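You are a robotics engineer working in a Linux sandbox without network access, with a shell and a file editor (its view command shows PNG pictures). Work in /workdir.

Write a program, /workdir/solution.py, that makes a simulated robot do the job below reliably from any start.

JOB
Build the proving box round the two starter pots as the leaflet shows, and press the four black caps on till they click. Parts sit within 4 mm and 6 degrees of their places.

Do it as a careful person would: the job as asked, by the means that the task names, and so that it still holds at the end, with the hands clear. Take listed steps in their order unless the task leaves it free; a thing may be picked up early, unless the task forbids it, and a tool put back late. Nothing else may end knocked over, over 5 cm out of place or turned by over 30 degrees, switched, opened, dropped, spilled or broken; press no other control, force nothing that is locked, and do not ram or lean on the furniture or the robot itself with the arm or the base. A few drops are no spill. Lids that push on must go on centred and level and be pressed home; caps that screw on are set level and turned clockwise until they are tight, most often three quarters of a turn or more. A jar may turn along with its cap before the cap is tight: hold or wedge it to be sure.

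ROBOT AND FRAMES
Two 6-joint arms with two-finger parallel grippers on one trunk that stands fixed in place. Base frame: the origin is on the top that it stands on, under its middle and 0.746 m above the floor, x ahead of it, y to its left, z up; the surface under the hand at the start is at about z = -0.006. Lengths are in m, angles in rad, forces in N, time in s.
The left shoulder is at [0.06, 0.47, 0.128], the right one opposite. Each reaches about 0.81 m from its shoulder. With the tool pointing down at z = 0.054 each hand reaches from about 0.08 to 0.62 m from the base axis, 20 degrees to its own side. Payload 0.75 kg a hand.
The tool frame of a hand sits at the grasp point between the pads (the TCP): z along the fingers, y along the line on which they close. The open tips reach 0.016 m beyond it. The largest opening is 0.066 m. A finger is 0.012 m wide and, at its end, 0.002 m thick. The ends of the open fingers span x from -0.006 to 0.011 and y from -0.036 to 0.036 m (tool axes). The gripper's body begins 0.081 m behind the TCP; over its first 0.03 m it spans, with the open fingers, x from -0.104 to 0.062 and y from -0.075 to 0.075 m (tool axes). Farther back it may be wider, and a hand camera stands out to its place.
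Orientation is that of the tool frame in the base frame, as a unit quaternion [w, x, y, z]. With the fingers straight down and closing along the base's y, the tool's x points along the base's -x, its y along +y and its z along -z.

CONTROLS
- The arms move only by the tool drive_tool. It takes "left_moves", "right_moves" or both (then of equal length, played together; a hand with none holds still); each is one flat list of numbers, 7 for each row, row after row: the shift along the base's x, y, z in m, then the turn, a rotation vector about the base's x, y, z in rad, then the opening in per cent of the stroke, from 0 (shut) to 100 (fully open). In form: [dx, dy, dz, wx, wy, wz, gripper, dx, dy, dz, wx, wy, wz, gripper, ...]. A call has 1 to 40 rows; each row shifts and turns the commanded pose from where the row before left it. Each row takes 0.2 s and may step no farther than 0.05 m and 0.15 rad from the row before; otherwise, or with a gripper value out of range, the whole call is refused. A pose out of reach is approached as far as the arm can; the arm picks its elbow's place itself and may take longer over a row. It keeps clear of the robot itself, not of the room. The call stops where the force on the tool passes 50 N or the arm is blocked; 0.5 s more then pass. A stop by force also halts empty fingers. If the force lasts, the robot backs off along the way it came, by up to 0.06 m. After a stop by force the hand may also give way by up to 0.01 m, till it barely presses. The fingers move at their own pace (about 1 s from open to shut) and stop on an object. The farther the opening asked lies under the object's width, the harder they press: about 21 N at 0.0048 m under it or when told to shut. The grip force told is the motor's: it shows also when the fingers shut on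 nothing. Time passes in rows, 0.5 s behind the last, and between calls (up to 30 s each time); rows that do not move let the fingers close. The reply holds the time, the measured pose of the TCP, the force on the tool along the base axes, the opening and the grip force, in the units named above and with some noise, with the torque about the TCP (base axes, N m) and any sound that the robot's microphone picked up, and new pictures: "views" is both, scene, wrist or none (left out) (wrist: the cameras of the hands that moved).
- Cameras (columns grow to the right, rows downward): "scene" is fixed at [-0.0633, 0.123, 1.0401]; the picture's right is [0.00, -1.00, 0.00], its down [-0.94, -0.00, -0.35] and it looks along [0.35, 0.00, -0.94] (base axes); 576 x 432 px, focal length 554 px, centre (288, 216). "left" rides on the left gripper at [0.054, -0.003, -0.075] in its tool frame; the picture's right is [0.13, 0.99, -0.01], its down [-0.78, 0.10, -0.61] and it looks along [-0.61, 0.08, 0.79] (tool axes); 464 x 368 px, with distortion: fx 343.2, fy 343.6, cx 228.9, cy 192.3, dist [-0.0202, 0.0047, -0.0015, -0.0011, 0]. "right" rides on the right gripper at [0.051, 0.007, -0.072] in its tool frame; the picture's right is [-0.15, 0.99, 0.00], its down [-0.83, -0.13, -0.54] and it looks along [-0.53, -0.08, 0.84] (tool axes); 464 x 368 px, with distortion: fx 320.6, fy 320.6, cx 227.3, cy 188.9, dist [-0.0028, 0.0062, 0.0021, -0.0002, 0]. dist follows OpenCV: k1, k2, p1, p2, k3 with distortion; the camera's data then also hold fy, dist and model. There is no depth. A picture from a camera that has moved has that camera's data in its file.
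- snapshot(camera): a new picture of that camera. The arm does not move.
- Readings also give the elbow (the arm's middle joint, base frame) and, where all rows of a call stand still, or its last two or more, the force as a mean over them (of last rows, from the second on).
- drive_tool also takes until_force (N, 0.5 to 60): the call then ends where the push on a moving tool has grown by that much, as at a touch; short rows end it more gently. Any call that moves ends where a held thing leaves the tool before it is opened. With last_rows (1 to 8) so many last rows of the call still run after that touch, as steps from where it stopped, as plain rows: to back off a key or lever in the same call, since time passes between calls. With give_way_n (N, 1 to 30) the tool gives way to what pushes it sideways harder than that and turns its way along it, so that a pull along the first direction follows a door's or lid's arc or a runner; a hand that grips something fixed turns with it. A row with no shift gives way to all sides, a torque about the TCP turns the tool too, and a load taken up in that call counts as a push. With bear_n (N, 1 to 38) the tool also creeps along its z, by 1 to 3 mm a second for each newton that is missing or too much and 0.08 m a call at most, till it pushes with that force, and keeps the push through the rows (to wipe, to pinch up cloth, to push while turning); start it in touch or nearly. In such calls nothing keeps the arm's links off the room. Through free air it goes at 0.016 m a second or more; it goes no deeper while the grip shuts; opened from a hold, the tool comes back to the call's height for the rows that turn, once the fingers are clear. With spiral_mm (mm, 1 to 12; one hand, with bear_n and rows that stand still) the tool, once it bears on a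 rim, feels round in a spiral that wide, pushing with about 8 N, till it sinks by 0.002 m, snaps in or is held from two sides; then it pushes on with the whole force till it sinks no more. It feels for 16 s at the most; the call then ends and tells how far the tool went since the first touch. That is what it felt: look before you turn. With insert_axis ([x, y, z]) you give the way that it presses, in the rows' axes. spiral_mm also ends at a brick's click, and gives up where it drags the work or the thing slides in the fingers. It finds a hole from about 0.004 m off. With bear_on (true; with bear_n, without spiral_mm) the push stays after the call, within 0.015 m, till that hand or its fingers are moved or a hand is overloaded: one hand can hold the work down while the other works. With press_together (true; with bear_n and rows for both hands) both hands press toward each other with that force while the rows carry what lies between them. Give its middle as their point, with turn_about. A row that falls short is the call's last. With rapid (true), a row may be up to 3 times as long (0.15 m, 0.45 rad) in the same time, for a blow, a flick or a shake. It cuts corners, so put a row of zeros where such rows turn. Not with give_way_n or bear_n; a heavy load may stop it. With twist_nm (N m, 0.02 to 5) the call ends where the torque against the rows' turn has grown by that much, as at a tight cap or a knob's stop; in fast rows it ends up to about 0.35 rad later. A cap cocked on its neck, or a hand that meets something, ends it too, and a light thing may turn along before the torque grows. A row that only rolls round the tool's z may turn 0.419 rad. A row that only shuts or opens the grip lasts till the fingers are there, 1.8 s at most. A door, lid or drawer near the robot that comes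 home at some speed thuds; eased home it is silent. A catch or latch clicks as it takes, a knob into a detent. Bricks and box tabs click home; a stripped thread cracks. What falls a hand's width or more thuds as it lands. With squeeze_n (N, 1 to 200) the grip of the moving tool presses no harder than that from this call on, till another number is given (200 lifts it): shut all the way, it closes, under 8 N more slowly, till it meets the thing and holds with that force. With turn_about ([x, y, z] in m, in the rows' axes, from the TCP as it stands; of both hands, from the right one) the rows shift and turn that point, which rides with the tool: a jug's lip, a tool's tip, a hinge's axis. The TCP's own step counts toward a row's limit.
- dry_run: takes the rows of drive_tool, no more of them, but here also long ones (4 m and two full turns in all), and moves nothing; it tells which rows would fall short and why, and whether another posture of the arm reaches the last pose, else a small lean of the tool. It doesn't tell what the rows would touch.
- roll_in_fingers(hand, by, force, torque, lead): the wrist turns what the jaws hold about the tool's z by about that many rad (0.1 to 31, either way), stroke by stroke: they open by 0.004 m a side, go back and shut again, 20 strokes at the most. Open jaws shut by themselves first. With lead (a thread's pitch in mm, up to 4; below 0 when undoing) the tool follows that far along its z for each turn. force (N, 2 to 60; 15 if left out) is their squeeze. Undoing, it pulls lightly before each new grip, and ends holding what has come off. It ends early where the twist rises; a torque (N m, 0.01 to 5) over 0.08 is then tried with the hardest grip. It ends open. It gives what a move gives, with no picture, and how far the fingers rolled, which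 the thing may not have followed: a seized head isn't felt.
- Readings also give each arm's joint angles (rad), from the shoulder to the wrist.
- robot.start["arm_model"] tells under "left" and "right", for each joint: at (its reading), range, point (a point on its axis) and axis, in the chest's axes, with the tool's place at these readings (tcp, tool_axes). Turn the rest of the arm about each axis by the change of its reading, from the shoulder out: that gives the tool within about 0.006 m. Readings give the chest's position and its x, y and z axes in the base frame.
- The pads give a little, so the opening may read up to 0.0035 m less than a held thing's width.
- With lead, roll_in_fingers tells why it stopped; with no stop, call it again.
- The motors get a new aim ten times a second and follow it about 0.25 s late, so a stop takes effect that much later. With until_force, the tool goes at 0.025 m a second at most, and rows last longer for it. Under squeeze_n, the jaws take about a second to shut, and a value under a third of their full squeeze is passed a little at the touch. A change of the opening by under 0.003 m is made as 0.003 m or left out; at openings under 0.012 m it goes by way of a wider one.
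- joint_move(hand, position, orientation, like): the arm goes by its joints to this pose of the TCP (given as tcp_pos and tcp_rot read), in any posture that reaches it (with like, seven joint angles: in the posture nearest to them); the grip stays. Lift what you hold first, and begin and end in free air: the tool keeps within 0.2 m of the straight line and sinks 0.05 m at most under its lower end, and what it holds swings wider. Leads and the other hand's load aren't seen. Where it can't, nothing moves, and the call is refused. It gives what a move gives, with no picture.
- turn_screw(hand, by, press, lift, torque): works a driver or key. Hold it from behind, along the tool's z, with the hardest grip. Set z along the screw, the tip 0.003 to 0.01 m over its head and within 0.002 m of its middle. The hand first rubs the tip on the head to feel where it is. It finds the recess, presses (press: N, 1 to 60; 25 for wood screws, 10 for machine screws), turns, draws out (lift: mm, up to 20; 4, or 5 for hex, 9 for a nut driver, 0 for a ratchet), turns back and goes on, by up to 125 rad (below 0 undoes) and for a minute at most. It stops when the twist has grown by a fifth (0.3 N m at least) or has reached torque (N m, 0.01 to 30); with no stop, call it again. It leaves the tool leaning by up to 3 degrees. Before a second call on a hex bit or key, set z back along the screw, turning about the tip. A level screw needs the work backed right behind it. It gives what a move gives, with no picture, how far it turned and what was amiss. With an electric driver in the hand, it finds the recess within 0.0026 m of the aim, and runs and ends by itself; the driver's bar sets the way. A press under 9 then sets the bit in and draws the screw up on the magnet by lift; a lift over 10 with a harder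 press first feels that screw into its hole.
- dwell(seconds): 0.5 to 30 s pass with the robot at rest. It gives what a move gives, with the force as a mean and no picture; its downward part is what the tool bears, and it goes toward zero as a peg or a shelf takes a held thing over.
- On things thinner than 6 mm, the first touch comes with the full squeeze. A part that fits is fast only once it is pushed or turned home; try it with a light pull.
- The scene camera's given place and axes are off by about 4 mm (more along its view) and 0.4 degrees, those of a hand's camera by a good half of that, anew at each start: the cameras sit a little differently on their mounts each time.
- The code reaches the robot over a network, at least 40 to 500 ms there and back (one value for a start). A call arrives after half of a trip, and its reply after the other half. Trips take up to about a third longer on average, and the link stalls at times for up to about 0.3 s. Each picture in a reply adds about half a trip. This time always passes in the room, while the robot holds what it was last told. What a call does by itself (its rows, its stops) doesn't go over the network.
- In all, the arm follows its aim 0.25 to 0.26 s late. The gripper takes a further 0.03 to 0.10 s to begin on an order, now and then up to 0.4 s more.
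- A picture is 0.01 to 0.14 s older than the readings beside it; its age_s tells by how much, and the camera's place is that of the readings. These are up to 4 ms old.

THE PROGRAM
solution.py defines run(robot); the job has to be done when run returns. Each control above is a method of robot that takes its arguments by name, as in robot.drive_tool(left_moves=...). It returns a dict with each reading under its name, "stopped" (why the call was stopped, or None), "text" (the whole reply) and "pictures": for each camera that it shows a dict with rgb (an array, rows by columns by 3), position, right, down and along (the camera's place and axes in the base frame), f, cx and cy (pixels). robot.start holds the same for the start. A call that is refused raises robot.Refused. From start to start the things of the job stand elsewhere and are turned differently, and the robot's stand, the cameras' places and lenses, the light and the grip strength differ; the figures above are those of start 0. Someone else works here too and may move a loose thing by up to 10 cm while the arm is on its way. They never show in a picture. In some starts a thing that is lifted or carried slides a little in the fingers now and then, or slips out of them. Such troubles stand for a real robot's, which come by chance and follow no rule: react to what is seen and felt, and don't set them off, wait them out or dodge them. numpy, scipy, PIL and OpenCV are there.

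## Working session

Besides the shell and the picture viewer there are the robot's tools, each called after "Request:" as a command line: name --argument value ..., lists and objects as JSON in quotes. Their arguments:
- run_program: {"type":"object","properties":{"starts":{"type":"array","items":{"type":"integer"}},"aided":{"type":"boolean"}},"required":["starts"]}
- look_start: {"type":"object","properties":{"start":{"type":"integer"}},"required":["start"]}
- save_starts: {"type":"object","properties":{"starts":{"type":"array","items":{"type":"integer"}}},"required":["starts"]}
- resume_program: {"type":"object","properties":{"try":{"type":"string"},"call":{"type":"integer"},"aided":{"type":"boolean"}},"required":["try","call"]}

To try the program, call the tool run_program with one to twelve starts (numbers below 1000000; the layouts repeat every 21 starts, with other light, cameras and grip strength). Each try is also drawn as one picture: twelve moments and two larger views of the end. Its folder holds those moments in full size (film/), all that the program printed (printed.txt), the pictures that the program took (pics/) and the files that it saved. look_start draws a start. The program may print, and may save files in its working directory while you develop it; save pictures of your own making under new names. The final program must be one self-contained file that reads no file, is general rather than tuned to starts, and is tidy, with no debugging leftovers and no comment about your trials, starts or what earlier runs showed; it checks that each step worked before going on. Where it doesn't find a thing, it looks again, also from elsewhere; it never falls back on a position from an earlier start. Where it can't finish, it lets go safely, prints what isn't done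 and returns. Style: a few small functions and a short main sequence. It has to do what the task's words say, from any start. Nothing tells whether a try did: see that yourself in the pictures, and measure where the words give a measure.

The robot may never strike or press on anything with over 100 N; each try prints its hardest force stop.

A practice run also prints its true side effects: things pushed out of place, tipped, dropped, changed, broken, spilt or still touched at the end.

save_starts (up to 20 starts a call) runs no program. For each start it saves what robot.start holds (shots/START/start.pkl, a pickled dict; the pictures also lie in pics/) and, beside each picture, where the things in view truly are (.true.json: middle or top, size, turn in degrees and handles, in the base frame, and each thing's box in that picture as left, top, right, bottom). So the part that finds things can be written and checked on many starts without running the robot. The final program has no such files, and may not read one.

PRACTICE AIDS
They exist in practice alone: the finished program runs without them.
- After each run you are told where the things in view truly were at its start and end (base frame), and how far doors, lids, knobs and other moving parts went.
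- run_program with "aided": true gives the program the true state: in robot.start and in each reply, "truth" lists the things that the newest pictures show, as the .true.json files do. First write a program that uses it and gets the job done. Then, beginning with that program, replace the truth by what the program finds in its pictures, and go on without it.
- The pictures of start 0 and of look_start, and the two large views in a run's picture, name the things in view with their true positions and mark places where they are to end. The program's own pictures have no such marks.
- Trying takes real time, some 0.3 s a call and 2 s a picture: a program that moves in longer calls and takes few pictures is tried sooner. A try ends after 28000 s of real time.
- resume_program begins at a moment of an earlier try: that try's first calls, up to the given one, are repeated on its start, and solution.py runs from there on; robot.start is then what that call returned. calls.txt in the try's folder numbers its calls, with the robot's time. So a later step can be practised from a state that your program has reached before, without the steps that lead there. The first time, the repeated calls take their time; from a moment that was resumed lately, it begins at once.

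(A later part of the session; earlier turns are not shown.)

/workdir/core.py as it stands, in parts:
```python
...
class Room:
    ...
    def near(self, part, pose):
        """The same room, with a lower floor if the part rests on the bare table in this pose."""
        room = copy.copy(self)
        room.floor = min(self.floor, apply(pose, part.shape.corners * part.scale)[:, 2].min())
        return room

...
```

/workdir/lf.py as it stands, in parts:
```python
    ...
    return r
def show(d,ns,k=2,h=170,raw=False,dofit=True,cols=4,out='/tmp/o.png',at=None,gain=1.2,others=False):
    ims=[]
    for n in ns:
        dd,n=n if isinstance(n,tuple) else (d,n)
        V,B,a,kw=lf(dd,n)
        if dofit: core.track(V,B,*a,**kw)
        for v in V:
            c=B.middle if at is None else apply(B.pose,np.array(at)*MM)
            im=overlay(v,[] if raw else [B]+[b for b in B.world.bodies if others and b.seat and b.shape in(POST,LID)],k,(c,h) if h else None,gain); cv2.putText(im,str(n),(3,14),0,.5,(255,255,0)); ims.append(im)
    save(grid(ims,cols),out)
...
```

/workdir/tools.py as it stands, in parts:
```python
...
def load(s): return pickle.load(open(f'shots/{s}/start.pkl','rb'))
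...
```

Request:
run_program --starts '[210,211,212,213,214,216,217,218,219,220]'

```text
start 210: the program ran to its end; ended at 1859 s after 745 calls; force stops 0; side effects: none; picture: runs/036_start210/film.png
truly, at the start (base frame, m): proving box base middle [0.35, 0.163, 0.012], turned -100.0 degrees; water dish middle [0.289, 0.513, 0.013], turned -146.0 degrees; pot shelf middle [0.397, 0.497, 0.03], turned -100.0 degrees; rye starter pot middle [0.279, 0.368, 0.036], turned -100.0 degrees; wheat starter pot middle [0.371, 0.351, 0.036], turned -100.0 degrees; corner post middle [0.273, -0.006, 0.073], turned -100.0 degrees; corner post middle [0.261, -0.075, 0.073], turned -10.0 degrees; corner post middle [0.249, -0.144, 0.073], turned -100.0 degrees; corner post middle [0.243, -0.188, 0.073], turned 171.0 degrees; window pane middle [0.394, -0.083, 0.054], turned -100.0 degrees; end panel middle [0.334, -0.036, 0.054], turned -100.0 degrees; window pane middle [0.455, -0.094, 0.054], turned -100.0 degrees; end panel middle [0.312, -0.163, 0.054], turned -100.0 degrees; proving box lid middle [0.498, 0.416, 0.022], turned 80.0 degrees; dial thermometer middle [0.369, -0.248, 0.021], turned -144.0 degrees; post cap middle [0.205, 0.006, 0.013], turned -100.0 degrees
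truly, at the end (base frame, m): proving box base middle [0.35, 0.163, 0.012], turned -100.0 degrees; corner post middle [0.315, 0.259, 0.077], turned -100.0 degrees; corner post middle [0.284, 0.086, 0.077], turned -10.0 degrees; window pane middle [0.3, 0.173, 0.075], turned -100.0 degrees; proving box lid middle [0.35, 0.164, 0.144], turned -100.0 degrees; dial thermometer middle [0.38, 0.158, 0.12], turned 179.0 degrees; post cap middle [0.315, 0.259, 0.144], turned -55.0 degrees; post cap middle [0.416, 0.241, 0.144], turned -1.0 degrees; post cap middle [0.386, 0.068, 0.144], turned 176.0 degrees; post cap middle [0.284, 0.086, 0.144], turned -130.0 degrees; washing-up liquid middle [0.482, -0.443, 0.107], turned -96.0 degrees; lid board middle [0.411, 0.432, -0.001], turned -100.0 degrees
The box is built and its four caps are pressed on.

start 211: the program ran to its end; ended at 1829 s after 762 calls; force stops 0; side effects: none; picture: runs/036_start211/film.png
truly, at the start (base frame, m): proving box base middle [0.341, 0.166, 0.012], turned -92.0 degrees; water dish middle [0.248, 0.526, 0.012], turned -70.0 degrees; pot shelf middle [0.341, 0.509, 0.029], turned -92.0 degrees; rye starter pot middle [0.244, 0.373, 0.035], turned -92.0 degrees; wheat starter pot middle [0.337, 0.37, 0.035], turned -92.0 degrees; corner post middle [0.29, -0.013, 0.072], turned -92.0 degrees; corner post middle [0.288, -0.083, 0.072], turned -2.0 degrees; corner post middle [0.286, -0.152, 0.072], turned -92.0 degrees; corner post middle [0.289, -0.2, 0.072], turned -178.0 degrees; window pane middle [0.42, -0.072, 0.054], turned -92.0 degrees; end panel middle [0.354, -0.034, 0.054], turned -92.0 degrees; window pane middle [0.481, -0.074, 0.054], turned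 -92.0 degrees; end panel middle [0.351, -0.162, 0.054], turned -92.0 degrees; proving box lid middle [0.452, 0.448, 0.021], turned 88.0 degrees; dial thermometer middle [0.354, -0.244, 0.021], turned 97.0 degrees; post cap middle [0.222, -0.011, 0.013], turned -92.0 degrees
truly, at the end (base frame, m): proving box base middle [0.341, 0.166, 0.012], turned -92.0 degrees; corner post middle [0.293, 0.255, 0.076], turned -92.0 degrees; corner post middle [0.395, 0.252, 0.076], turned 179.0 degrees; corner post middle [0.288, 0.081, 0.076], turned -2.0 degrees; window pane middle [0.291, 0.169, 0.074], turned -92.0 degrees; end panel middle [0.345, 0.253, 0.074], turned -2.0 degrees; proving box lid middle [0.342, 0.166, 0.142], turned -92.0 degrees; dial thermometer middle [0.372, 0.165, 0.118], turned 170.0 degrees; post cap middle [0.293, 0.255, 0.142], turned -57.0 degrees; post cap middle [0.39, 0.078, 0.142], turned -177.0 degrees; post cap middle [0.288, 0.081, 0.142], turned 121.0 degrees; thick bleach bottle middle [0.498, -0.425, 0.127], turned 111.0 degrees; lid board middle [0.364, 0.451, -0.001], turned -92.0 degrees; tumbler middle [0.291, 0.721, 0.04], turned -17.0 degrees
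A step has to be repeated: it is not where it was.
The box is built and its four caps are pressed on.

start 212: the program ran to its end; ended at 1533 s after 665 calls; force stops 0; side effects: none; picture: runs/036_start212/film.png
truly, at the start (base frame, m): proving box base middle [0.335, -0.087, 0.015], turned -84.0 degrees; water dish middle [0.137, 0.239, 0.013], turned 88.0 degrees; pot shelf middle [0.287, 0.26, 0.034], turned -84.0 degrees; rye starter pot middle [0.209, 0.094, 0.04], turned -84.0 degrees; wheat starter pot middle [0.304, 0.104, 0.04], turned -84.0 degrees; corner post middle [0.304, -0.266, 0.078], turned -84.0 degrees; corner post middle [0.312, -0.339, 0.078], turned 6.0 degrees; corner post middle [0.32, -0.411, 0.078], turned -84.0 degrees; corner post middle [0.328, -0.484, 0.078], turned -174.0 degrees; window pane middle [0.448, -0.309, 0.059], turned -84.0 degrees; end panel middle [0.374, -0.279, 0.059], turned -84.0 degrees; window pane middle [0.512, -0.302, 0.059], turned -84.0 degrees; end panel middle [0.388, -0.413, 0.059], turned -84.0 degrees; proving box lid middle [0.409, 0.208, 0.025], turned -85.0 degrees; dial thermometer middle [0.562, -0.456, 0.025], turned -143.0 degrees; post cap middle [0.233, -0.274, 0.016], turned -84.0 degrees
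truly, at the end (base frame, m): proving box base middle [0.335, -0.087, 0.015], turned -84.0 degrees; corner post middle [0.271, -0.002, 0.083], turned -84.0 degrees; corner post middle [0.398, -0.171, 0.083], turned 96.0 degrees; corner post middle [0.379, 0.01, 0.083], turned -174.0 degrees; corner post middle [0.291, -0.183, 0.083], turned 6.0 degrees; end panel middle [0.325, 0.005, 0.081], turned 7.0 degrees; window pane middle [0.281, -0.092, 0.081], turned -84.0 degrees; end panel middle [0.345, -0.177, 0.081], turned -174.0 degrees; proving box lid middle [0.335, -0.087, 0.152], turned -84.0 degrees; dial thermometer middle [0.367, -0.083, 0.127], turned -152.0 degrees; post cap middle [0.271, -0.002, 0.152], turned -115.0 degrees; post cap middle [0.379, 0.01, 0.152], turned -119.0 degrees; post cap middle [0.291, -0.183, 0.152], turned 110.0 degrees; post cap middle [0.398, -0.171, 0.152], turned -22.0 degrees; washing-up liquid middle [0.285, -0.651, 0.109], turned -145.0 degrees; furniture polish can middle [0.545, 0.435, 0.104], turned 67.0 degrees
A step has to be repeated: it is not where it was.
The box is built and its four caps are pressed on.

start 213: the program ran to its end; ended at 2038 s after 876 calls; force stops 0; side effects: none; picture: runs/036_start213/film.png
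truly, at the start (base frame, m): proving box base middle [0.334, 0.169, 0.016], turned -98.0 degrees; water dish middle [0.287, 0.535, 0.017], turned -76.0 degrees; pot shelf middle [0.373, 0.508, 0.032], turned -98.0 degrees; rye starter pot middle [0.266, 0.385, 0.038], turned -98.0 degrees; wheat starter pot middle [0.354, 0.372, 0.038], turned -98.0 degrees; corner post middle [0.266, -0.018, 0.071], turned -96.0 degrees; corner post middle [0.259, -0.081, 0.071], turned -6.0 degrees; corner post middle [0.253, -0.144, 0.071], turned -96.0 degrees; corner post middle [0.246, -0.207, 0.071], turned 174.0 degrees; window pane middle [0.383, -0.081, 0.054], turned -96.0 degrees; end panel middle [0.326, -0.042, 0.054], turned -96.0 degrees; window pane middle [0.439, -0.087, 0.054], turned -96.0 degrees; end panel middle [0.314, -0.158, 0.054], turned -96.0 degrees; proving box lid middle [0.479, 0.416, 0.025], turned 83.0 degrees; dial thermometer middle [0.379, -0.312, 0.026], turned -75.0 degrees; post cap middle [0.204, -0.011, 0.017], turned -96.0 degrees
truly, at the end (base frame, m): proving box base middle [0.334, 0.169, 0.016], turned -98.0 degrees; pot shelf middle [0.334, 0.168, 0.051], turned -98.0 degrees; corner post middle [0.391, 0.241, 0.075], turned 172.0 degrees; corner post middle [0.299, 0.254, 0.075], turned -98.0 degrees; corner post middle [0.276, 0.097, 0.075], turned -8.0 degrees; corner post middle [0.369, 0.083, 0.075], turned 82.0 degrees; end panel middle [0.345, 0.247, 0.073], turned -8.0 degrees; window pane middle [0.287, 0.175, 0.073], turned -98.0 degrees; end panel middle [0.322, 0.09, 0.073], turned -8.0 degrees; proving box lid middle [0.334, 0.168, 0.135], turned -98.0 degrees; dial thermometer middle [0.361, 0.163, 0.113],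 turned 127.0 degrees; post cap middle [0.299, 0.254, 0.135], turned -71.0 degrees; post cap middle [0.276, 0.097, 0.135], turned -18.0 degrees; post cap middle [0.391, 0.24, 0.135], turned 174.0 degrees; post cap middle [0.369, 0.083, 0.135], turned 140.0 degrees; lid board middle [0.389, 0.448, 0.004], turned -98.0 degrees
The box is built and its four caps are pressed on.

start 214: the program ran to its end; ended at 1862 s after 745 calls; force stops 0; side effects: none; picture: runs/036_start214/film.png
truly, at the start (base frame, m): proving box base middle [0.344, 0.176, 0.012], turned -88.0 degrees; water dish middle [0.217, 0.52, 0.013], turned -87.0 degrees; pot shelf middle [0.321, 0.524, 0.031], turned -88.0 degrees; rye starter pot middle [0.234, 0.366, 0.037], turned -88.0 degrees; wheat starter pot middle [0.327, 0.369, 0.037], turned -88.0 degrees; corner post middle [0.303, -0.006, 0.073], turned -88.0 degrees; corner post middle [0.306, -0.076, 0.073], turned 2.0 degrees; corner post middle [0.308, -0.146, 0.073], turned -88.0 degrees; corner post middle [0.311, -0.216, 0.073], turned -171.0 degrees; window pane middle [0.428, -0.047, 0.054], turned -95.0 degrees; end panel middle [0.369, -0.023, 0.054], turned -88.0 degrees; window pane middle [0.494, -0.078, 0.054], turned -68.0 degrees; end panel middle [0.374, -0.152, 0.054], turned -88.0 degrees; proving box lid middle [0.436, 0.464, 0.022], turned 92.0 degrees; dial thermometer middle [0.495, -0.252, 0.021], turned -135.0 degrees; post cap middle [0.234, -0.008, 0.013], turned -88.0 degrees
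truly, at the end (base frame, m): proving box base middle [0.344, 0.176, 0.012], turned -88.0 degrees; corner post middle [0.289, 0.261, 0.077], turned -88.0 degrees; corner post middle [0.392, 0.265, 0.077], turned -179.0 degrees; corner post middle [0.295, 0.086, 0.077], turned 2.0 degrees; corner post middle [0.398, 0.09, 0.077], turned 92.0 degrees; end panel middle [0.341, 0.263, 0.075], turned 2.0 degrees; window pane middle [0.292, 0.174, 0.075], turned -88.0 degrees; proving box lid middle [0.344, 0.175, 0.144], turned -88.0 degrees; dial thermometer middle [0.374, 0.177, 0.12], turned -157.0 degrees; post cap middle [0.289, 0.261, 0.144], turned 1.0 degrees; post cap middle [0.392, 0.265, 0.144], turned -22.0 degrees; post cap middle [0.398, 0.09, 0.144], turned 170.0 degrees; post cap middle [0.295, 0.086, 0.144], turned -170.0 degrees; lid board middle [0.349, 0.461, -0.001], turned -88.0 degrees
A step has to be repeated: it slipped out of the fingers.
The box is built and its four caps are pressed on.

start 216: the program ran to its end; ended at 1721 s after 728 calls; force stops 0; side effects: none; picture: runs/036_start216/film.png
truly, at the start (base frame, m): proving box base middle [0.349, -0.02, 0.015], turned -85.0 degrees; water dish middle [0.192, 0.332, 0.017], turned -178.0 degrees; rye starter pot middle [0.231, 0.166, 0.039], turned -85.0 degrees; wheat starter pot middle [0.323, 0.174, 0.039], turned -85.0 degrees; corner post middle [0.323, -0.211, 0.071], turned -85.0 degrees; corner post middle [0.328, -0.276, 0.071], turned 5.0 degrees; corner post middle [0.333, -0.34, 0.071], turned -85.0 degrees; corner post middle [0.328, -0.425, 0.071], turned -2.0 degrees; window pane middle [0.449, -0.252, 0.054], turned -85.0 degrees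; end panel middle [0.384, -0.224, 0.054], turned -85.0 degrees; window pane middle [0.506, -0.247, 0.054], turned -85.0 degrees; end panel middle [0.394, -0.343, 0.054], turned -85.0 degrees; proving box lid middle [0.427, 0.272, 0.025], turned -87.0 degrees; dial thermometer middle [0.455, -0.405, 0.024], turned 164.0 degrees; post cap middle [0.259, -0.216, 0.016], turned -85.0 degrees; post cap middle [0.264, -0.281, 0.016], turned -85.0 degrees
truly, at the end (base frame, m): proving box base middle [0.349, -0.02, 0.015], turned -85.0 degrees; pot shelf middle [0.35, -0.021, 0.051], turned -85.0 degrees; corner post middle [0.39, 0.065, 0.075], turned -175.0 degrees; corner post middle [0.308, -0.105, 0.075], turned 5.0 degrees; corner post middle [0.295, 0.057, 0.075], turned -86.0 degrees; window pane middle [0.301, -0.024, 0.073], turned 95.0 degrees; end panel middle [0.342, 0.061, 0.073], turned 5.0 degrees; proving box lid middle [0.349, -0.02, 0.137], turned -85.0 degrees; dial thermometer middle [0.378, -0.018, 0.115], turned -169.0 degrees; post cap middle [0.403, -0.097, 0.137], turned -107.0 degrees; post cap middle [0.294, 0.057, 0.137], turned -111.0 degrees; post cap middle [0.308, -0.105, 0.137], turned -79.0 degrees; post cap middle [0.39, 0.065, 0.137], turned -24.0 degrees; washing-up liquid middle [0.527, -0.558, 0.111], turned 176.0 degrees; pane board middle [0.388, -0.303, 0.019], turned -85.0 degrees; lid board middle [0.34, 0.265, 0.004], turned -85.0 degrees
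The box is built and its four caps are pressed on.

start 217: the program ran to its end; ended at 1559 s after 719 calls; force stops 0; side effects: none; picture: runs/036_start217/film.png
truly, at the start (base frame, m): proving box base middle [0.338, -0.129, 0.013], turned -79.0 degrees; water dish middle [0.105, 0.209, 0.012], turned -123.0 degrees; pot shelf middle [0.263, 0.203, 0.03], turned -79.0 degrees; rye starter pot middle [0.193, 0.053, 0.036], turned -79.0 degrees; wheat starter pot middle [0.288, 0.071, 0.036], turned -79.0 degrees; corner post middle [0.329, -0.319, 0.071], turned -79.0 degrees; corner post middle [0.342, -0.385, 0.071], turned 11.0 degrees; corner post middle [0.354, -0.45, 0.071], turned -79.0 degrees; corner post middle [0.367, -0.516, 0.071], turned -86.0 degrees; window pane middle [0.463, -0.347, 0.053], turned -79.0 degrees; end panel middle [0.394, -0.325, 0.053], turned -79.0 degrees; window pane middle [0.521, -0.336, 0.053], turned -79.0 degrees; end panel middle [0.417, -0.446, 0.053], turned -79.0 degrees; proving box lid middle [0.388, 0.171, 0.022], turned 101.0 degrees; dial thermometer middle [0.434, -0.53, 0.022], turned -134.0 degrees; post cap middle [0.264, -0.331, 0.014], turned -79.0 degrees
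truly, at the end (base frame, m): proving box base middle [0.338, -0.129, 0.013], turned -79.0 degrees; pot shelf middle [0.338, -0.13, 0.05], turned 101.0 degrees; corner post middle [0.37, -0.038, 0.075], turned -170.0 degrees; corner post middle [0.401, -0.202, 0.075], turned 101.0 degrees; corner post middle [0.305, -0.221, 0.075], turned 10.0 degrees; corner post middle [0.274, -0.056, 0.075], turned -79.0 degrees; end panel middle [0.353, -0.212, 0.073], turned -169.0 degrees; window pane middle [0.29, -0.138, 0.073], turned -79.0 degrees; end panel middle [0.322, -0.047, 0.073], turned 11.0 degrees; proving box lid middle [0.337, -0.13, 0.138], turned -79.0 degrees; dial thermometer middle [0.366, -0.125, 0.116], turned -112.0 degrees; post cap middle [0.305, -0.221, 0.138], turned -47.0 degrees; post cap middle [0.37, -0.038, 0.138], turned -82.0 degrees; post cap middle [0.401, -0.202, 0.138], turned -38.0 degrees; post cap middle [0.274, -0.056, 0.138], turned 110.0 degrees; pane board middle [0.406, -0.406, 0.017], turned -79.0 degrees
The box is built and its four caps are pressed on.

start 218: the program ran to its end; ended at 1622 s after 733 calls; force stops 0; side effects: none; picture: runs/036_start218/film.png
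truly, at the start (base frame, m): proving box base middle [0.329, -0.096, 0.008], turned -77.0 degrees; water dish middle [0.071, 0.225, 0.005], turned 81.0 degrees; pot shelf middle [0.241, 0.24, 0.025], turned -77.0 degrees; rye starter pot middle [0.182, 0.071, 0.031], turned -77.0 degrees; wheat starter pot middle [0.275, 0.093, 0.031], turned -77.0 degrees; corner post middle [0.331, -0.291, 0.063], turned -77.0 degrees; corner post middle [0.345, -0.353, 0.063], turned 13.0 degrees; corner post middle [0.36, -0.414, 0.063], turned -77.0 degrees; corner post middle [0.374, -0.476, 0.063], turned -167.0 degrees; window pane middle [0.459, -0.313, 0.047], turned -77.0 degrees; end panel middle [0.393, -0.295, 0.047], turned -77.0 degrees; window pane middle [0.514, -0.301, 0.047], turned -77.0 degrees; end panel middle [0.419, -0.409, 0.047], turned -77.0 degrees; proving box lid middle [0.364, 0.214, 0.018], turned 102.0 degrees; dial thermometer middle [0.597, -0.488, 0.018], turned 33.0 degrees; post cap middle [0.27, -0.305, 0.009], turned -77.0 degrees
truly, at the end (base frame, m): proving box base middle [0.329, -0.096, 0.008], turned -77.0 degrees; corner post middle [0.301, -0.184, 0.067], turned 13.0 degrees; corner post middle [0.392, -0.163, 0.067], turned 103.0 degrees; corner post middle [0.266, -0.029, 0.067], turned -78.0 degrees; corner post middle [0.357, -0.009, 0.067], turned -167.0 degrees; end panel middle [0.311, -0.019, 0.065], turned -167.0 degrees; window pane middle [0.284, -0.106, 0.065], turned -77.0 degrees; end panel middle [0.347, -0.174, 0.065], turned 13.0 degrees; proving box lid middle [0.329, -0.096, 0.127], turned -77.0 degrees; dial thermometer middle [0.356, -0.09, 0.106], turned 33.0 degrees; post cap middle [0.392, -0.163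, 0.127], turned -97.0 degrees; post cap middle [0.266, -0.029, 0.127], turned -73.0 degrees; post cap middle [0.357, -0.009, 0.127], turned -82.0 degrees; post cap middle [0.301, -0.184, 0.127], turned -164.0 degrees; pane board middle [0.407, -0.371, 0.012], turned -77.0 degrees; lid board middle [0.28, 0.185, -0.003], turned -77.0 degrees
The box is built and its four caps are pressed on.

start 219: the program ran to its end; ended at 1777 s after 743 calls; force stops 0; side effects: none; picture: runs/036_start219/film.png
truly, at the start (base frame, m): proving box base middle [0.338, 0.2, 0.012], turned -89.0 degrees; water dish middle [0.197, 0.55, 0.013], turned 125.0 degrees; pot shelf middle [0.321, 0.545, 0.03], turned -89.0 degrees; rye starter pot middle [0.23, 0.397, 0.036], turned -89.0 degrees; wheat starter pot middle [0.324, 0.399, 0.036], turned -89.0 degrees; corner post middle [0.296, 0.018, 0.072], turned -89.0 degrees; corner post middle [0.298, -0.051, 0.072], turned 1.0 degrees; corner post middle [0.299, -0.121, 0.072], turned -89.0 degrees; corner post middle [0.301, -0.19, 0.072], turned -80.0 degrees; window pane middle [0.428, -0.034, 0.054], turned -89.0 degrees; end panel middle [0.361, 0.0, 0.054], turned -89.0 degrees; window pane middle [0.489, -0.033, 0.054], turned -89.0 degrees; end panel middle [0.364, -0.127, 0.054], turned -89.0 degrees; proving box lid middle [0.435, 0.487, 0.022], turned 91.0 degrees; dial thermometer middle [0.436, -0.157, 0.021], turned -47.0 degrees; post cap middle [0.228, 0.016, 0.013], turned -89.0 degrees
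truly, at the end (base frame, m): proving box base middle [0.338, 0.2, 0.012], turned -89.0 degrees; corner post middle [0.387, 0.288, 0.076], turned -179.0 degrees; corner post middle [0.392, 0.114, 0.076], turned 91.0 degrees; corner post middle [0.285, 0.285, 0.076], turned -89.0 degrees; corner post middle [0.289, 0.112, 0.076], turned 1.0 degrees; window pane middle [0.287, 0.199, 0.074], turned -89.0 degrees; window pane middle [0.389, 0.2, 0.074], turned -89.0 degrees; proving box lid middle [0.339, 0.2, 0.142], turned -89.0 degrees; dial thermometer middle [0.37, 0.201, 0.119], turned -49.0 degrees; post cap middle [0.285, 0.285, 0.142], turned -9.0 degrees; post cap middle [0.392, 0.114, 0.142], turned -20.0 degrees; post cap middle [0.387, 0.288, 0.142], turned -137.0 degrees; post cap middle [0.289, 0.112, 0.142], turned 84.0 degrees; lid board middle [0.347, 0.485, -0.001], turned -89.0 degrees
A step has to be repeated: it is not where it was.
The box is built and its four caps are pressed on.

start 220: the program ran to its end; ended at 1731 s after 720 calls; force stops 0; side effects: none; picture: runs/036_start220/film.png
truly, at the start (base frame, m): proving box base middle [0.338, 0.07, 0.013], turned -103.0 degrees; water dish middle [0.317, 0.458, 0.013], turned 73.0 degrees; pot shelf middle [0.405, 0.412, 0.031], turned -103.0 degrees; rye starter pot middle [0.279, 0.285, 0.037], turned -103.0 degrees; wheat starter pot middle [0.371, 0.264, 0.037], turned -103.0 degrees; corner post middle [0.251, -0.091, 0.075], turned -103.0 degrees; corner post middle [0.235, -0.161, 0.075], turned -13.0 degrees; corner post middle [0.219, -0.232, 0.075], turned -103.0 degrees; corner post middle [0.203, -0.303, 0.075], turned 167.0 degrees; window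 pane middle [0.372, -0.177, 0.056], turned -103.0 degrees; end panel middle [0.312, -0.126, 0.056], turned -103.0 degrees; window pane middle [0.434, -0.191, 0.056], turned -103.0 degrees; end panel middle [0.283, -0.255, 0.056], turned -103.0 degrees; proving box lid middle [0.511, 0.338, 0.022], turned 76.0 degrees; dial thermometer middle [0.434, -0.335, 0.022], turned -43.0 degrees; post cap middle [0.182, -0.075, 0.014], turned -103.0 degrees
truly, at the end (base frame, m): proving box base middle [0.338, 0.07, 0.013], turned -103.0 degrees; corner post middle [0.306, 0.171, 0.08], turned -103.0 degrees; corner post middle [0.266, -0.006, 0.08], turned -13.0 degrees; window pane middle [0.286, 0.082, 0.077], turned -103.0 degrees; proving box lid middle [0.338, 0.071, 0.148], turned -103.0 degrees; dial thermometer middle [0.37, 0.064, 0.124], turned -140.0 degrees; post cap middle [0.41, 0.147, 0.148], turned -40.0 degrees; post cap middle [0.37, -0.03, 0.148], turned 150.0 degrees; post cap middle [0.306, 0.171, 0.148], turned 139.0 degrees; post cap middle [0.266, -0.006, 0.148], turned 141.0 degrees; washing-up liquid middle [0.25, 0.654, 0.106], turned 69.0 degrees; lid board middle [0.416, 0.345, -0.001], turned -103.0 degrees; pane board middle [0.289, -0.211, 0.017], turned -103.0 degrees
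The box is built and its four caps are pressed on.
```

```bash
cd /workdir; ls runs/036_start210 runs/036_start210/film; ls runs/036_start210/pics | wc -l; ls runs/036_start210/pics | sed -n '60,75p'; sed -n '100,112p' runs/036_start210/calls.txt | cut -c1-220; cat runs/036_start210/pics/$(ls runs/036_start210/pics | grep json | sed -n 40p) | head -c 700; for d in runs/036_*; do echo $d $(grep -ci "snap\|click" $d/calls.txt) $(grep -ci "pop\|thud" $d/calls.txt); done
```

```text
runs/036_start210:
calls.txt
film
film.png
pics
printed.txt
solution.py

runs/036_start210/film:
00_0s.png
01_57s.png
02_91s.png
03_166s.png
04_249s.png
05_446s.png
06_619s.png
07_910s.png
08_1065s.png
09_1323s.png
10_1549s.png
11_1859s.png
474
088_right.png
094_left.json
094_left.png
098_left.json
098_left.png
100_left.json
100_left.png
104_left.json
104_left.png
109_left.json
109_left.png
113_left.json
113_left.png
114_right.json
114_right.png
116_left.json
100 380.2 s drive_tool
101 381.2 s drive_tool
102 386.9 s drive_tool
103 394.2 s drive_tool
104 395.2 s drive_tool
105 396.3 s drive_tool
106 398.1 s drive_tool
107 399.1 s drive_tool
108 400.2 s drive_tool
109 402.7 s drive_tool
110 404.1 s drive_tool
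111 405.3 s drive_tool
112 406.5 s drive_tool
{"position": [0.3597, 0.2153, 0.1745], "right": [0.9956, -0.0911, 0.023], "down": [-0.0874, -0.8076, 0.5831], "along": [-0.0346, -0.5826, -0.8121], "f": 279.2, "cx": 237.0, "cy": 184.1, "fy": 280.4, "dist": [0.0463, -0.0113, 0.0004, 0.0005, 0], "model": "radial", "age_s": 0.042}runs/036_start210 0 0
runs/036_start211 0 0
runs/036_start212 0 0
runs/036_start213 0 0
runs/036_start214 0 0
runs/036_start216 0 0
runs/036_start217 0 0
runs/036_start218 0 0
runs/036_start219 0 0
runs/036_start220 0 0
```

View /workdir/runs/036_start211/film.png

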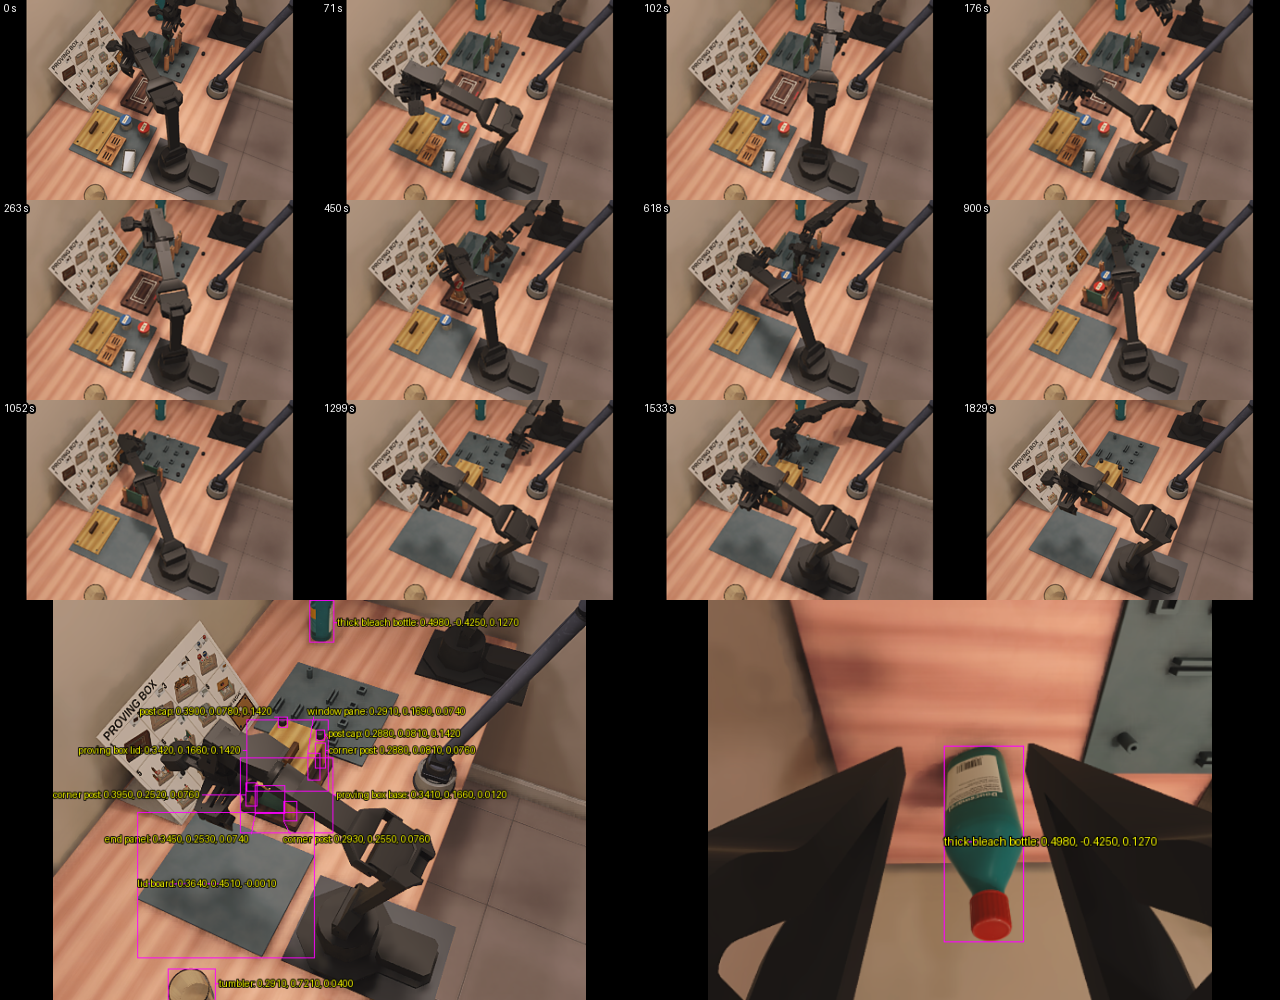

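```bash
cd /workdir && cat > chk.py <<'E'
"contact sheet: chk.py RUN start:x:y ..."
import sys,glob,json,cv2,numpy as np
rows=[]
for a in sys.argv[2:]:
    s,x,y=a.split(':'); c=np.array([float(x),float(y),.06]); P=[]
    for f in glob.glob(f'runs/{sys.argv[1]}_start{s}/pics/*.json'):
        if 'scene' in f or 'true' in f: continue
        j=json.load(open(f)); d=c-j['position']; z=d@j['along']; P.append((int(f.split('/')[-1].split('_')[0]),f[:-4]+'png',np.hypot(d@j['right'],d@j['down'])/max(z,1e-3),z,j))
    P.sort(key=lambda p:p[0])
    # visits: runs of pictures on the base, split by pictures of a pick elsewhere
    G=[[]]
    for p in P:
        on=p[2]<.85 and p[3]>.03 and np.hypot(*(np.array(p[4]['position'])+np.array(p[4]['along'])*p[3]-c)[:2])<.13
        if p[0]>=70 and on: G[-1].append(p)
        elif G[-1]: G.append([])
    G=[g for g in G if len(g)>=4 and len({p[1][-8:] for p in g})==2]
    best=lambda g:min(g,key=lambda p:p[2]-2*p[3])
    N=P[-1][0]; near=lambda a,b:best([p for g in G for p in g if a*N<p[0]<b*N])
    ch=[best(G[0][-2:]),best(G[3][-2:]),near(.52,.57),near(.58,.63),min(P[-2:],key=lambda p:-p[4]['position'][2])]
    ims=[]
    for p in ch:
        im=cv2.imread(p[1]); im=im[::-1,::-1] if p[4]['down'][2]>0 else im; im=cv2.resize(im,(384,304)); cv2.putText(im,f'{s} #{p[0]}',(3,16),0,.6,(0,255,255),2); ims.append(im)
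    rows.append(np.hstack(ims))
cv2.imwrite('/tmp/o.png',np.vstack(rows))
E
python3 chk.py 036 216:.349:-.02 217:.338:-.129 218:.329:-.096 219:.338:.2 220:.338:.07 && cp /tmp/o.png /tmp/o2.png; python3 chk.py 036 210:.35:.163 211:.341:.166 212:.335:-.087 213:.334:.169 214:.344:.176
```

```text
Traceback (most recent call last):
  File "/workdir/chk.py", line 19, in <module>
    ch=[best(G[0][-2:]),best(G[3][-2:]),near(.52,.57),near(.58,.63),min(P[-2:],key=lambda p:-p[4]['position'][2])]
                                        ~~~~^^^^^^^^^
  File "/workdir/chk.py", line 18, in <lambda>
    N=P[-1][0]; near=lambda a,b:best([p for g in G for p in g if a*N<p[0]<b*N])
                                ~~~~^^^^^^^^^^^^^^^^^^^^^^^^^^^^^^^^^^^^^^^^^^^
  File "/workdir/chk.py", line 17, in <lambda>
    best=lambda g:min(g,key=lambda p:p[2]-2*p[3])
                  ~~~^^^^^^^^^^^^^^^^^^^^^^^^^^^^
ValueError: min() iterable argument is empty
```

View /tmp/o.png

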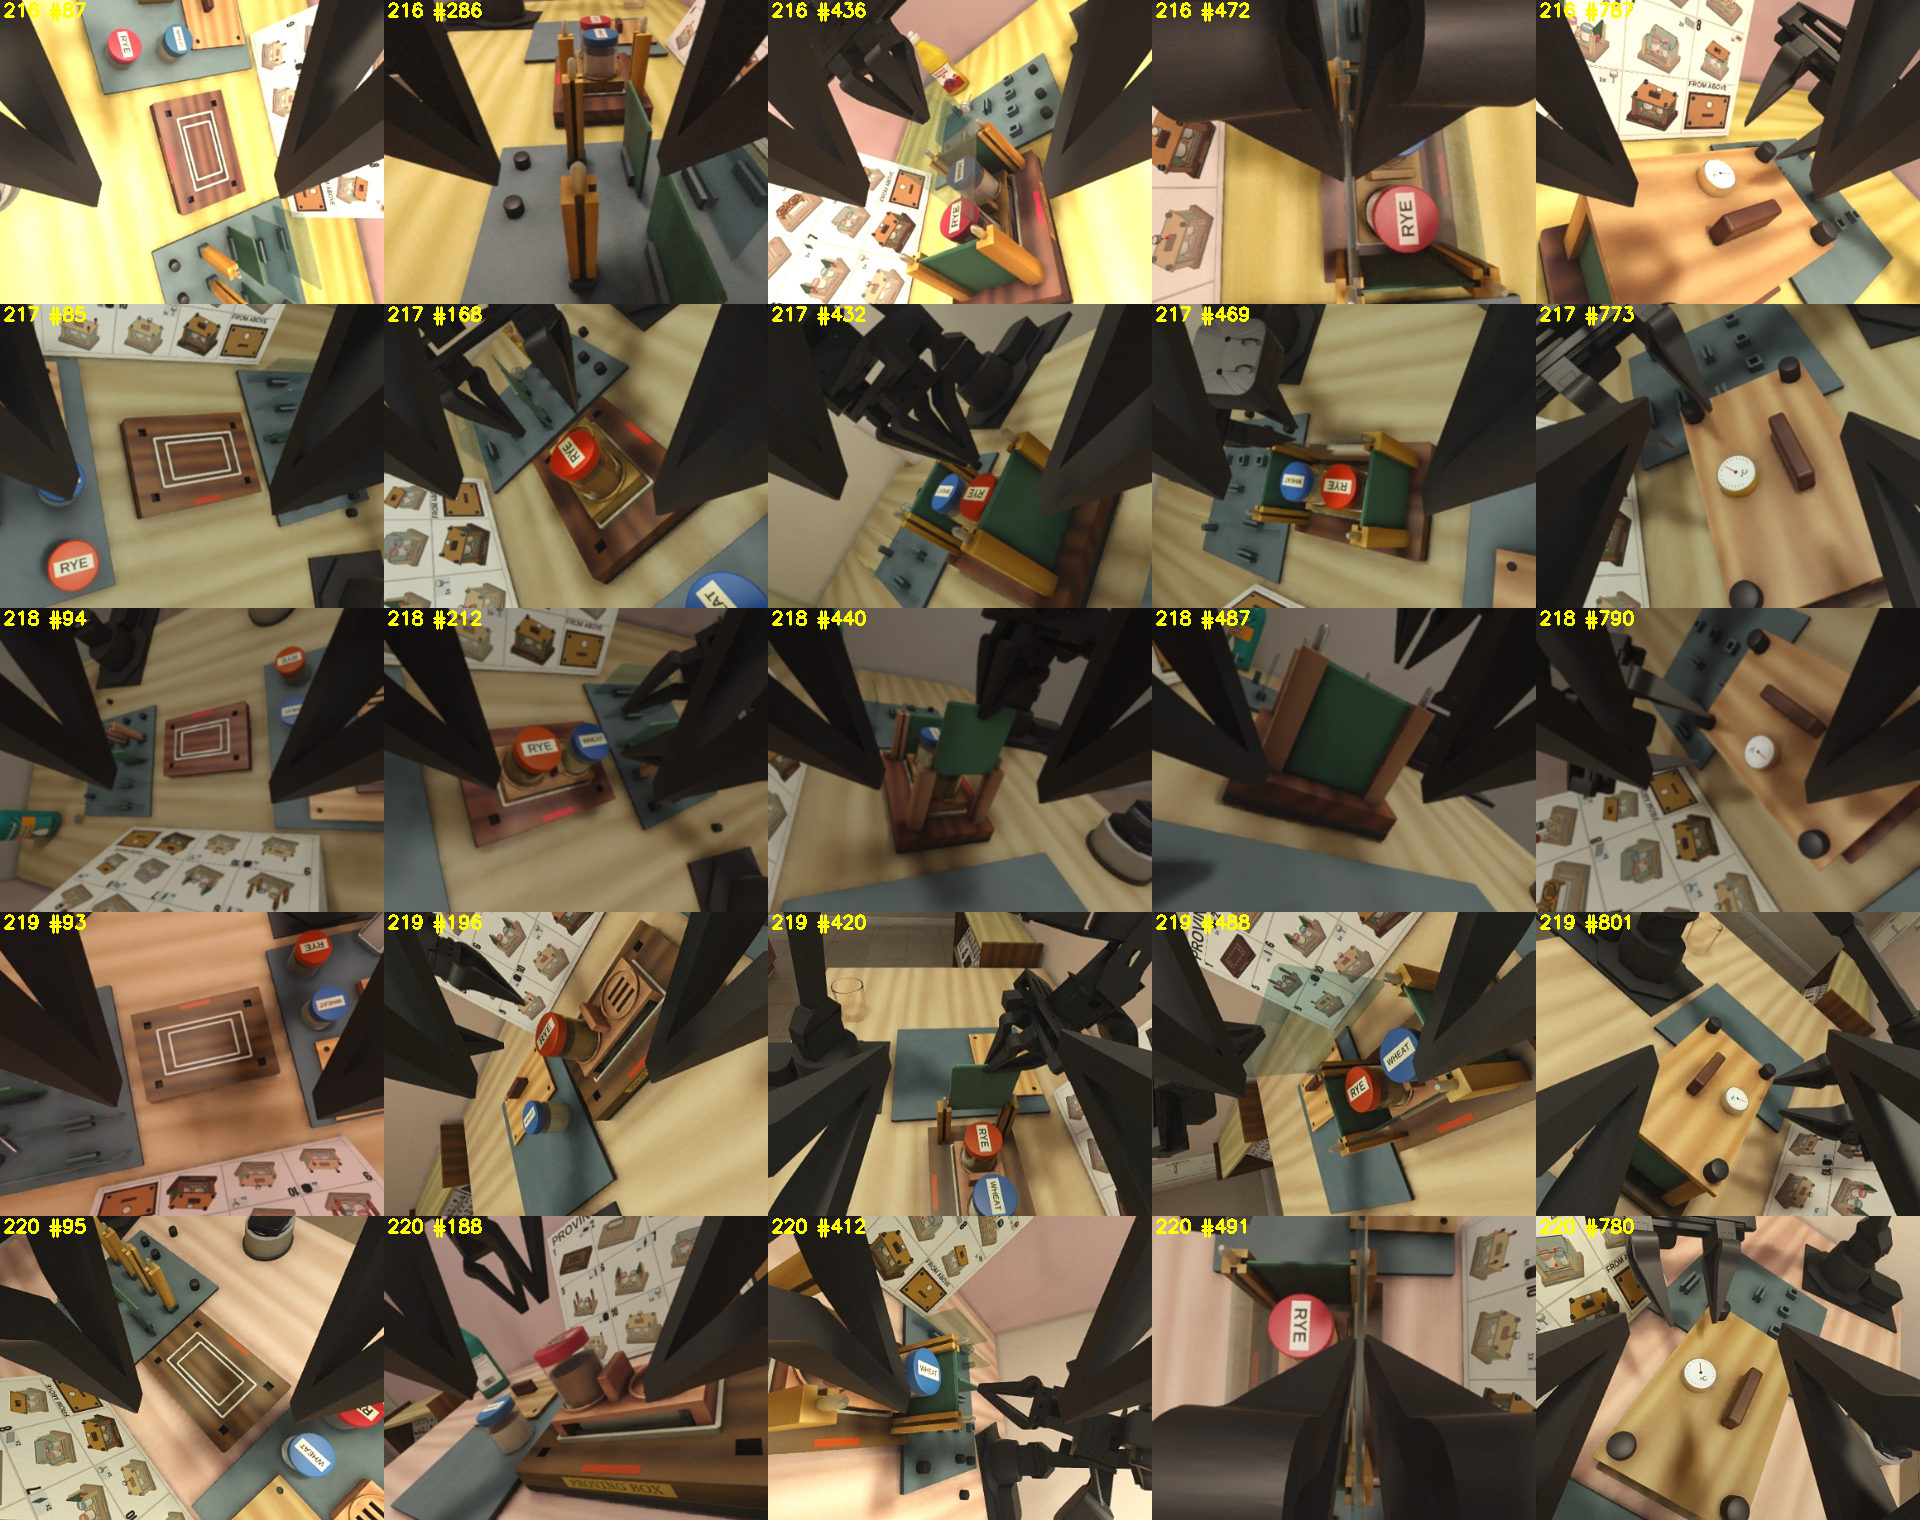

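View /tmp/o2.png

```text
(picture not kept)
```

```bash
cd /workdir && cat > chk.py <<'E'
"contact sheet: chk.py RUN start:x:y ... (dish, pots, walls, end)"
import sys,glob,json,cv2,numpy as np
rows=[]
for a in sys.argv[2:]:
    s,x,y=a.split(':'); c=np.array([float(x),float(y),.04]); P=[]
    for f in glob.glob(f'runs/{sys.argv[1]}_start{s}/pics/*.json'):
        if 'scene' in f or 'true' in f: continue
        j=json.load(open(f)); P.append((int(f.split('/')[-1].split('_')[0]),f[:-4]+'png',j))
    P.sort(key=lambda p:p[0])
    pairs=[(p,q) for p,q in zip(P,P[1:]) if q[0]==p[0]+1 and p[1][-8:]!=q[1][-8:] and p[0]>5]
    G=[[pairs[0]]]
    for p,q in zip(pairs,pairs[1:]):
        between=[r for r in P if p[1][0]<r[0]<q[0][0] and r[1][-8:]==q[0][1][-8:]]
        if between: G.append([])
        G[-1].append(q)
    steep=lambda pr:min(pr,key=lambda p:p[2]['along'][2])
    ch=[G[0][-1][0],G[3][-1][1],G[11][-1][0],G[-1][-1][1]]; ims=[]; print(s,len(G))
    for p in ch:
        im=cv2.imread(p[1])[::-1,::-1]; im=cv2.resize(im,(250,198),interpolation=cv2.INTER_AREA); im=np.uint8(255*(im/255)**.75); cv2.putText(im,f'{s} #{p[0]}',(3,14),0,.45,(0,255,255),1); ims.append(im)
    rows.append(np.hstack(ims))
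rows+=[0*rows[0]]*(len(rows)%2)
cv2.imwrite('/tmp/o.png',np.vstack([np.hstack(rows[k:k+2]) for k in range(0,len(rows),2)]))
E
python3 chk.py 036 210:.35:.163 211:.341:.166 212:.335:-.087 213:.334:.169 214:.344:.176 216:.349:-.02 217:.338:-.129 218:.329:-.096 219:.338:.2 220:.338:.07 | tr '\n' ';'
```

```text
210 18;211 18;212 20;213 22;214 19;216 19;217 21;218 19;219 21;220 18;
```

View /tmp/o.png

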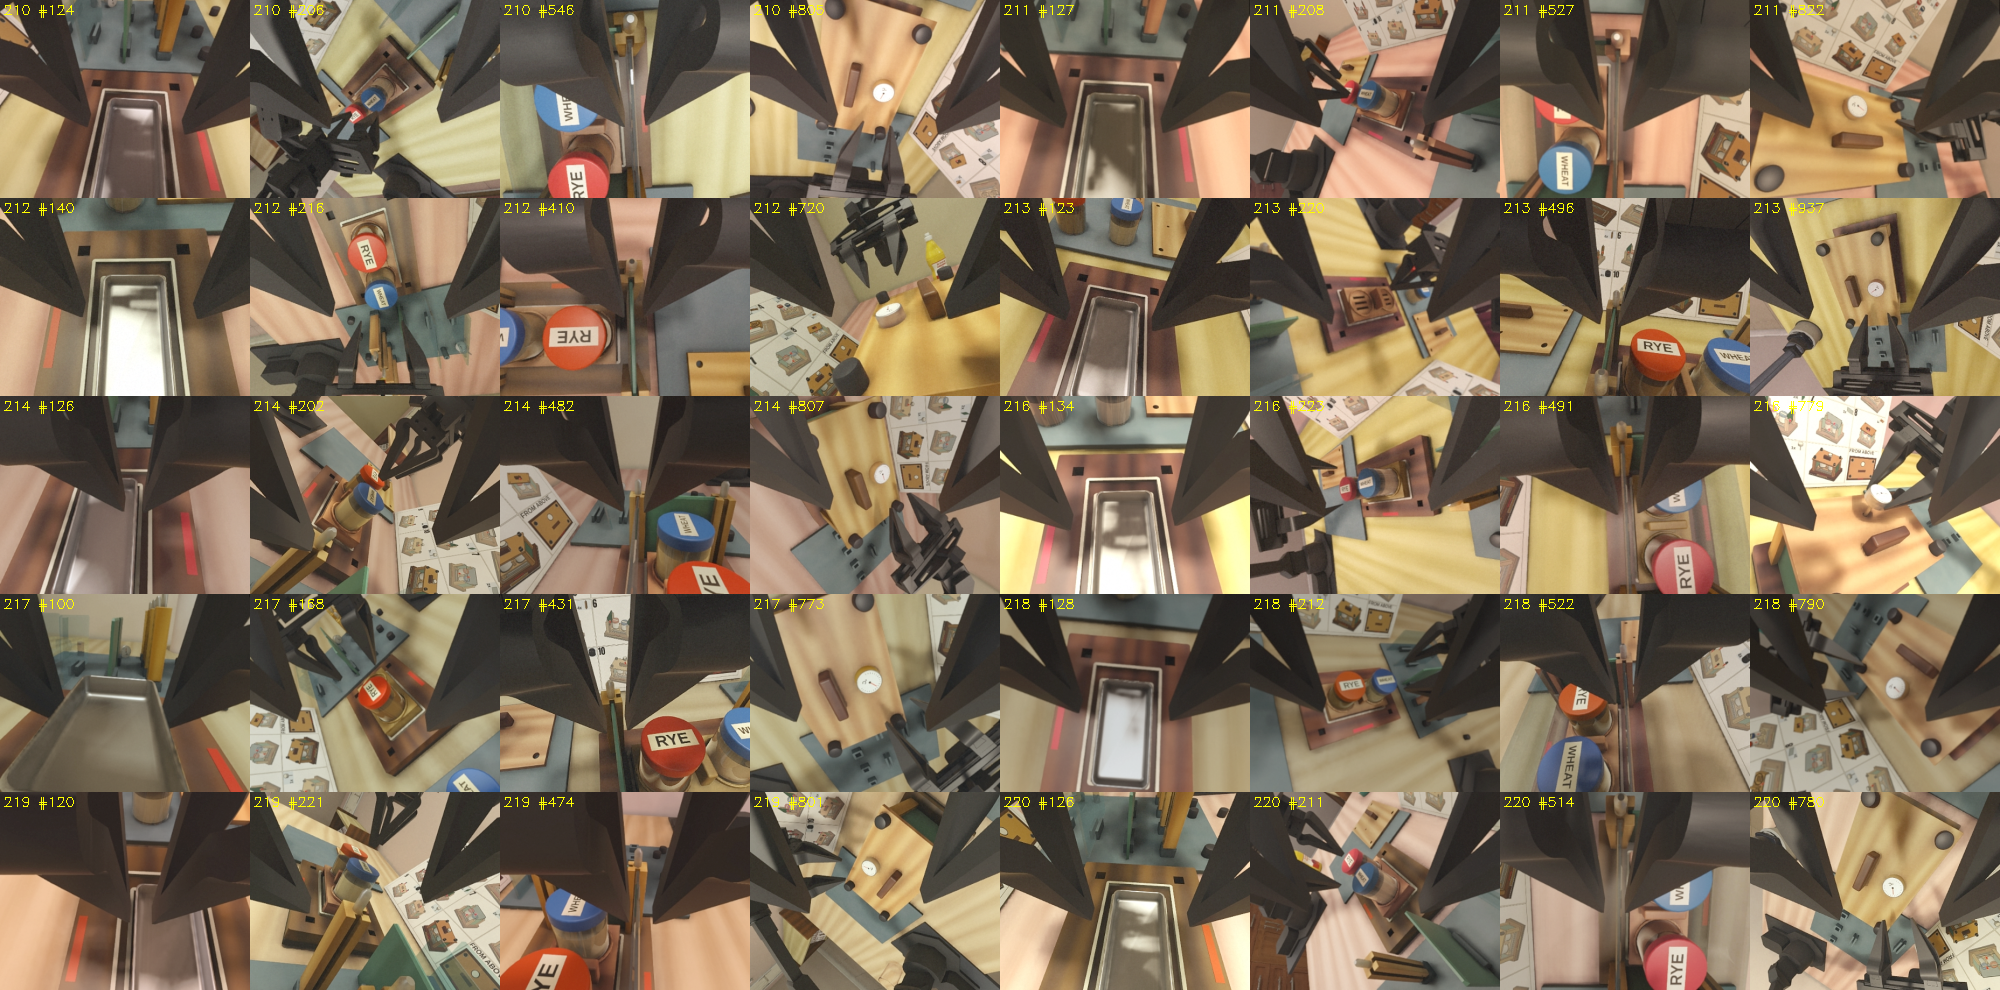

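```bash
cd /workdir; cmp solution.py runs/036_start210/solution.py && echo same
```

```text
same
```

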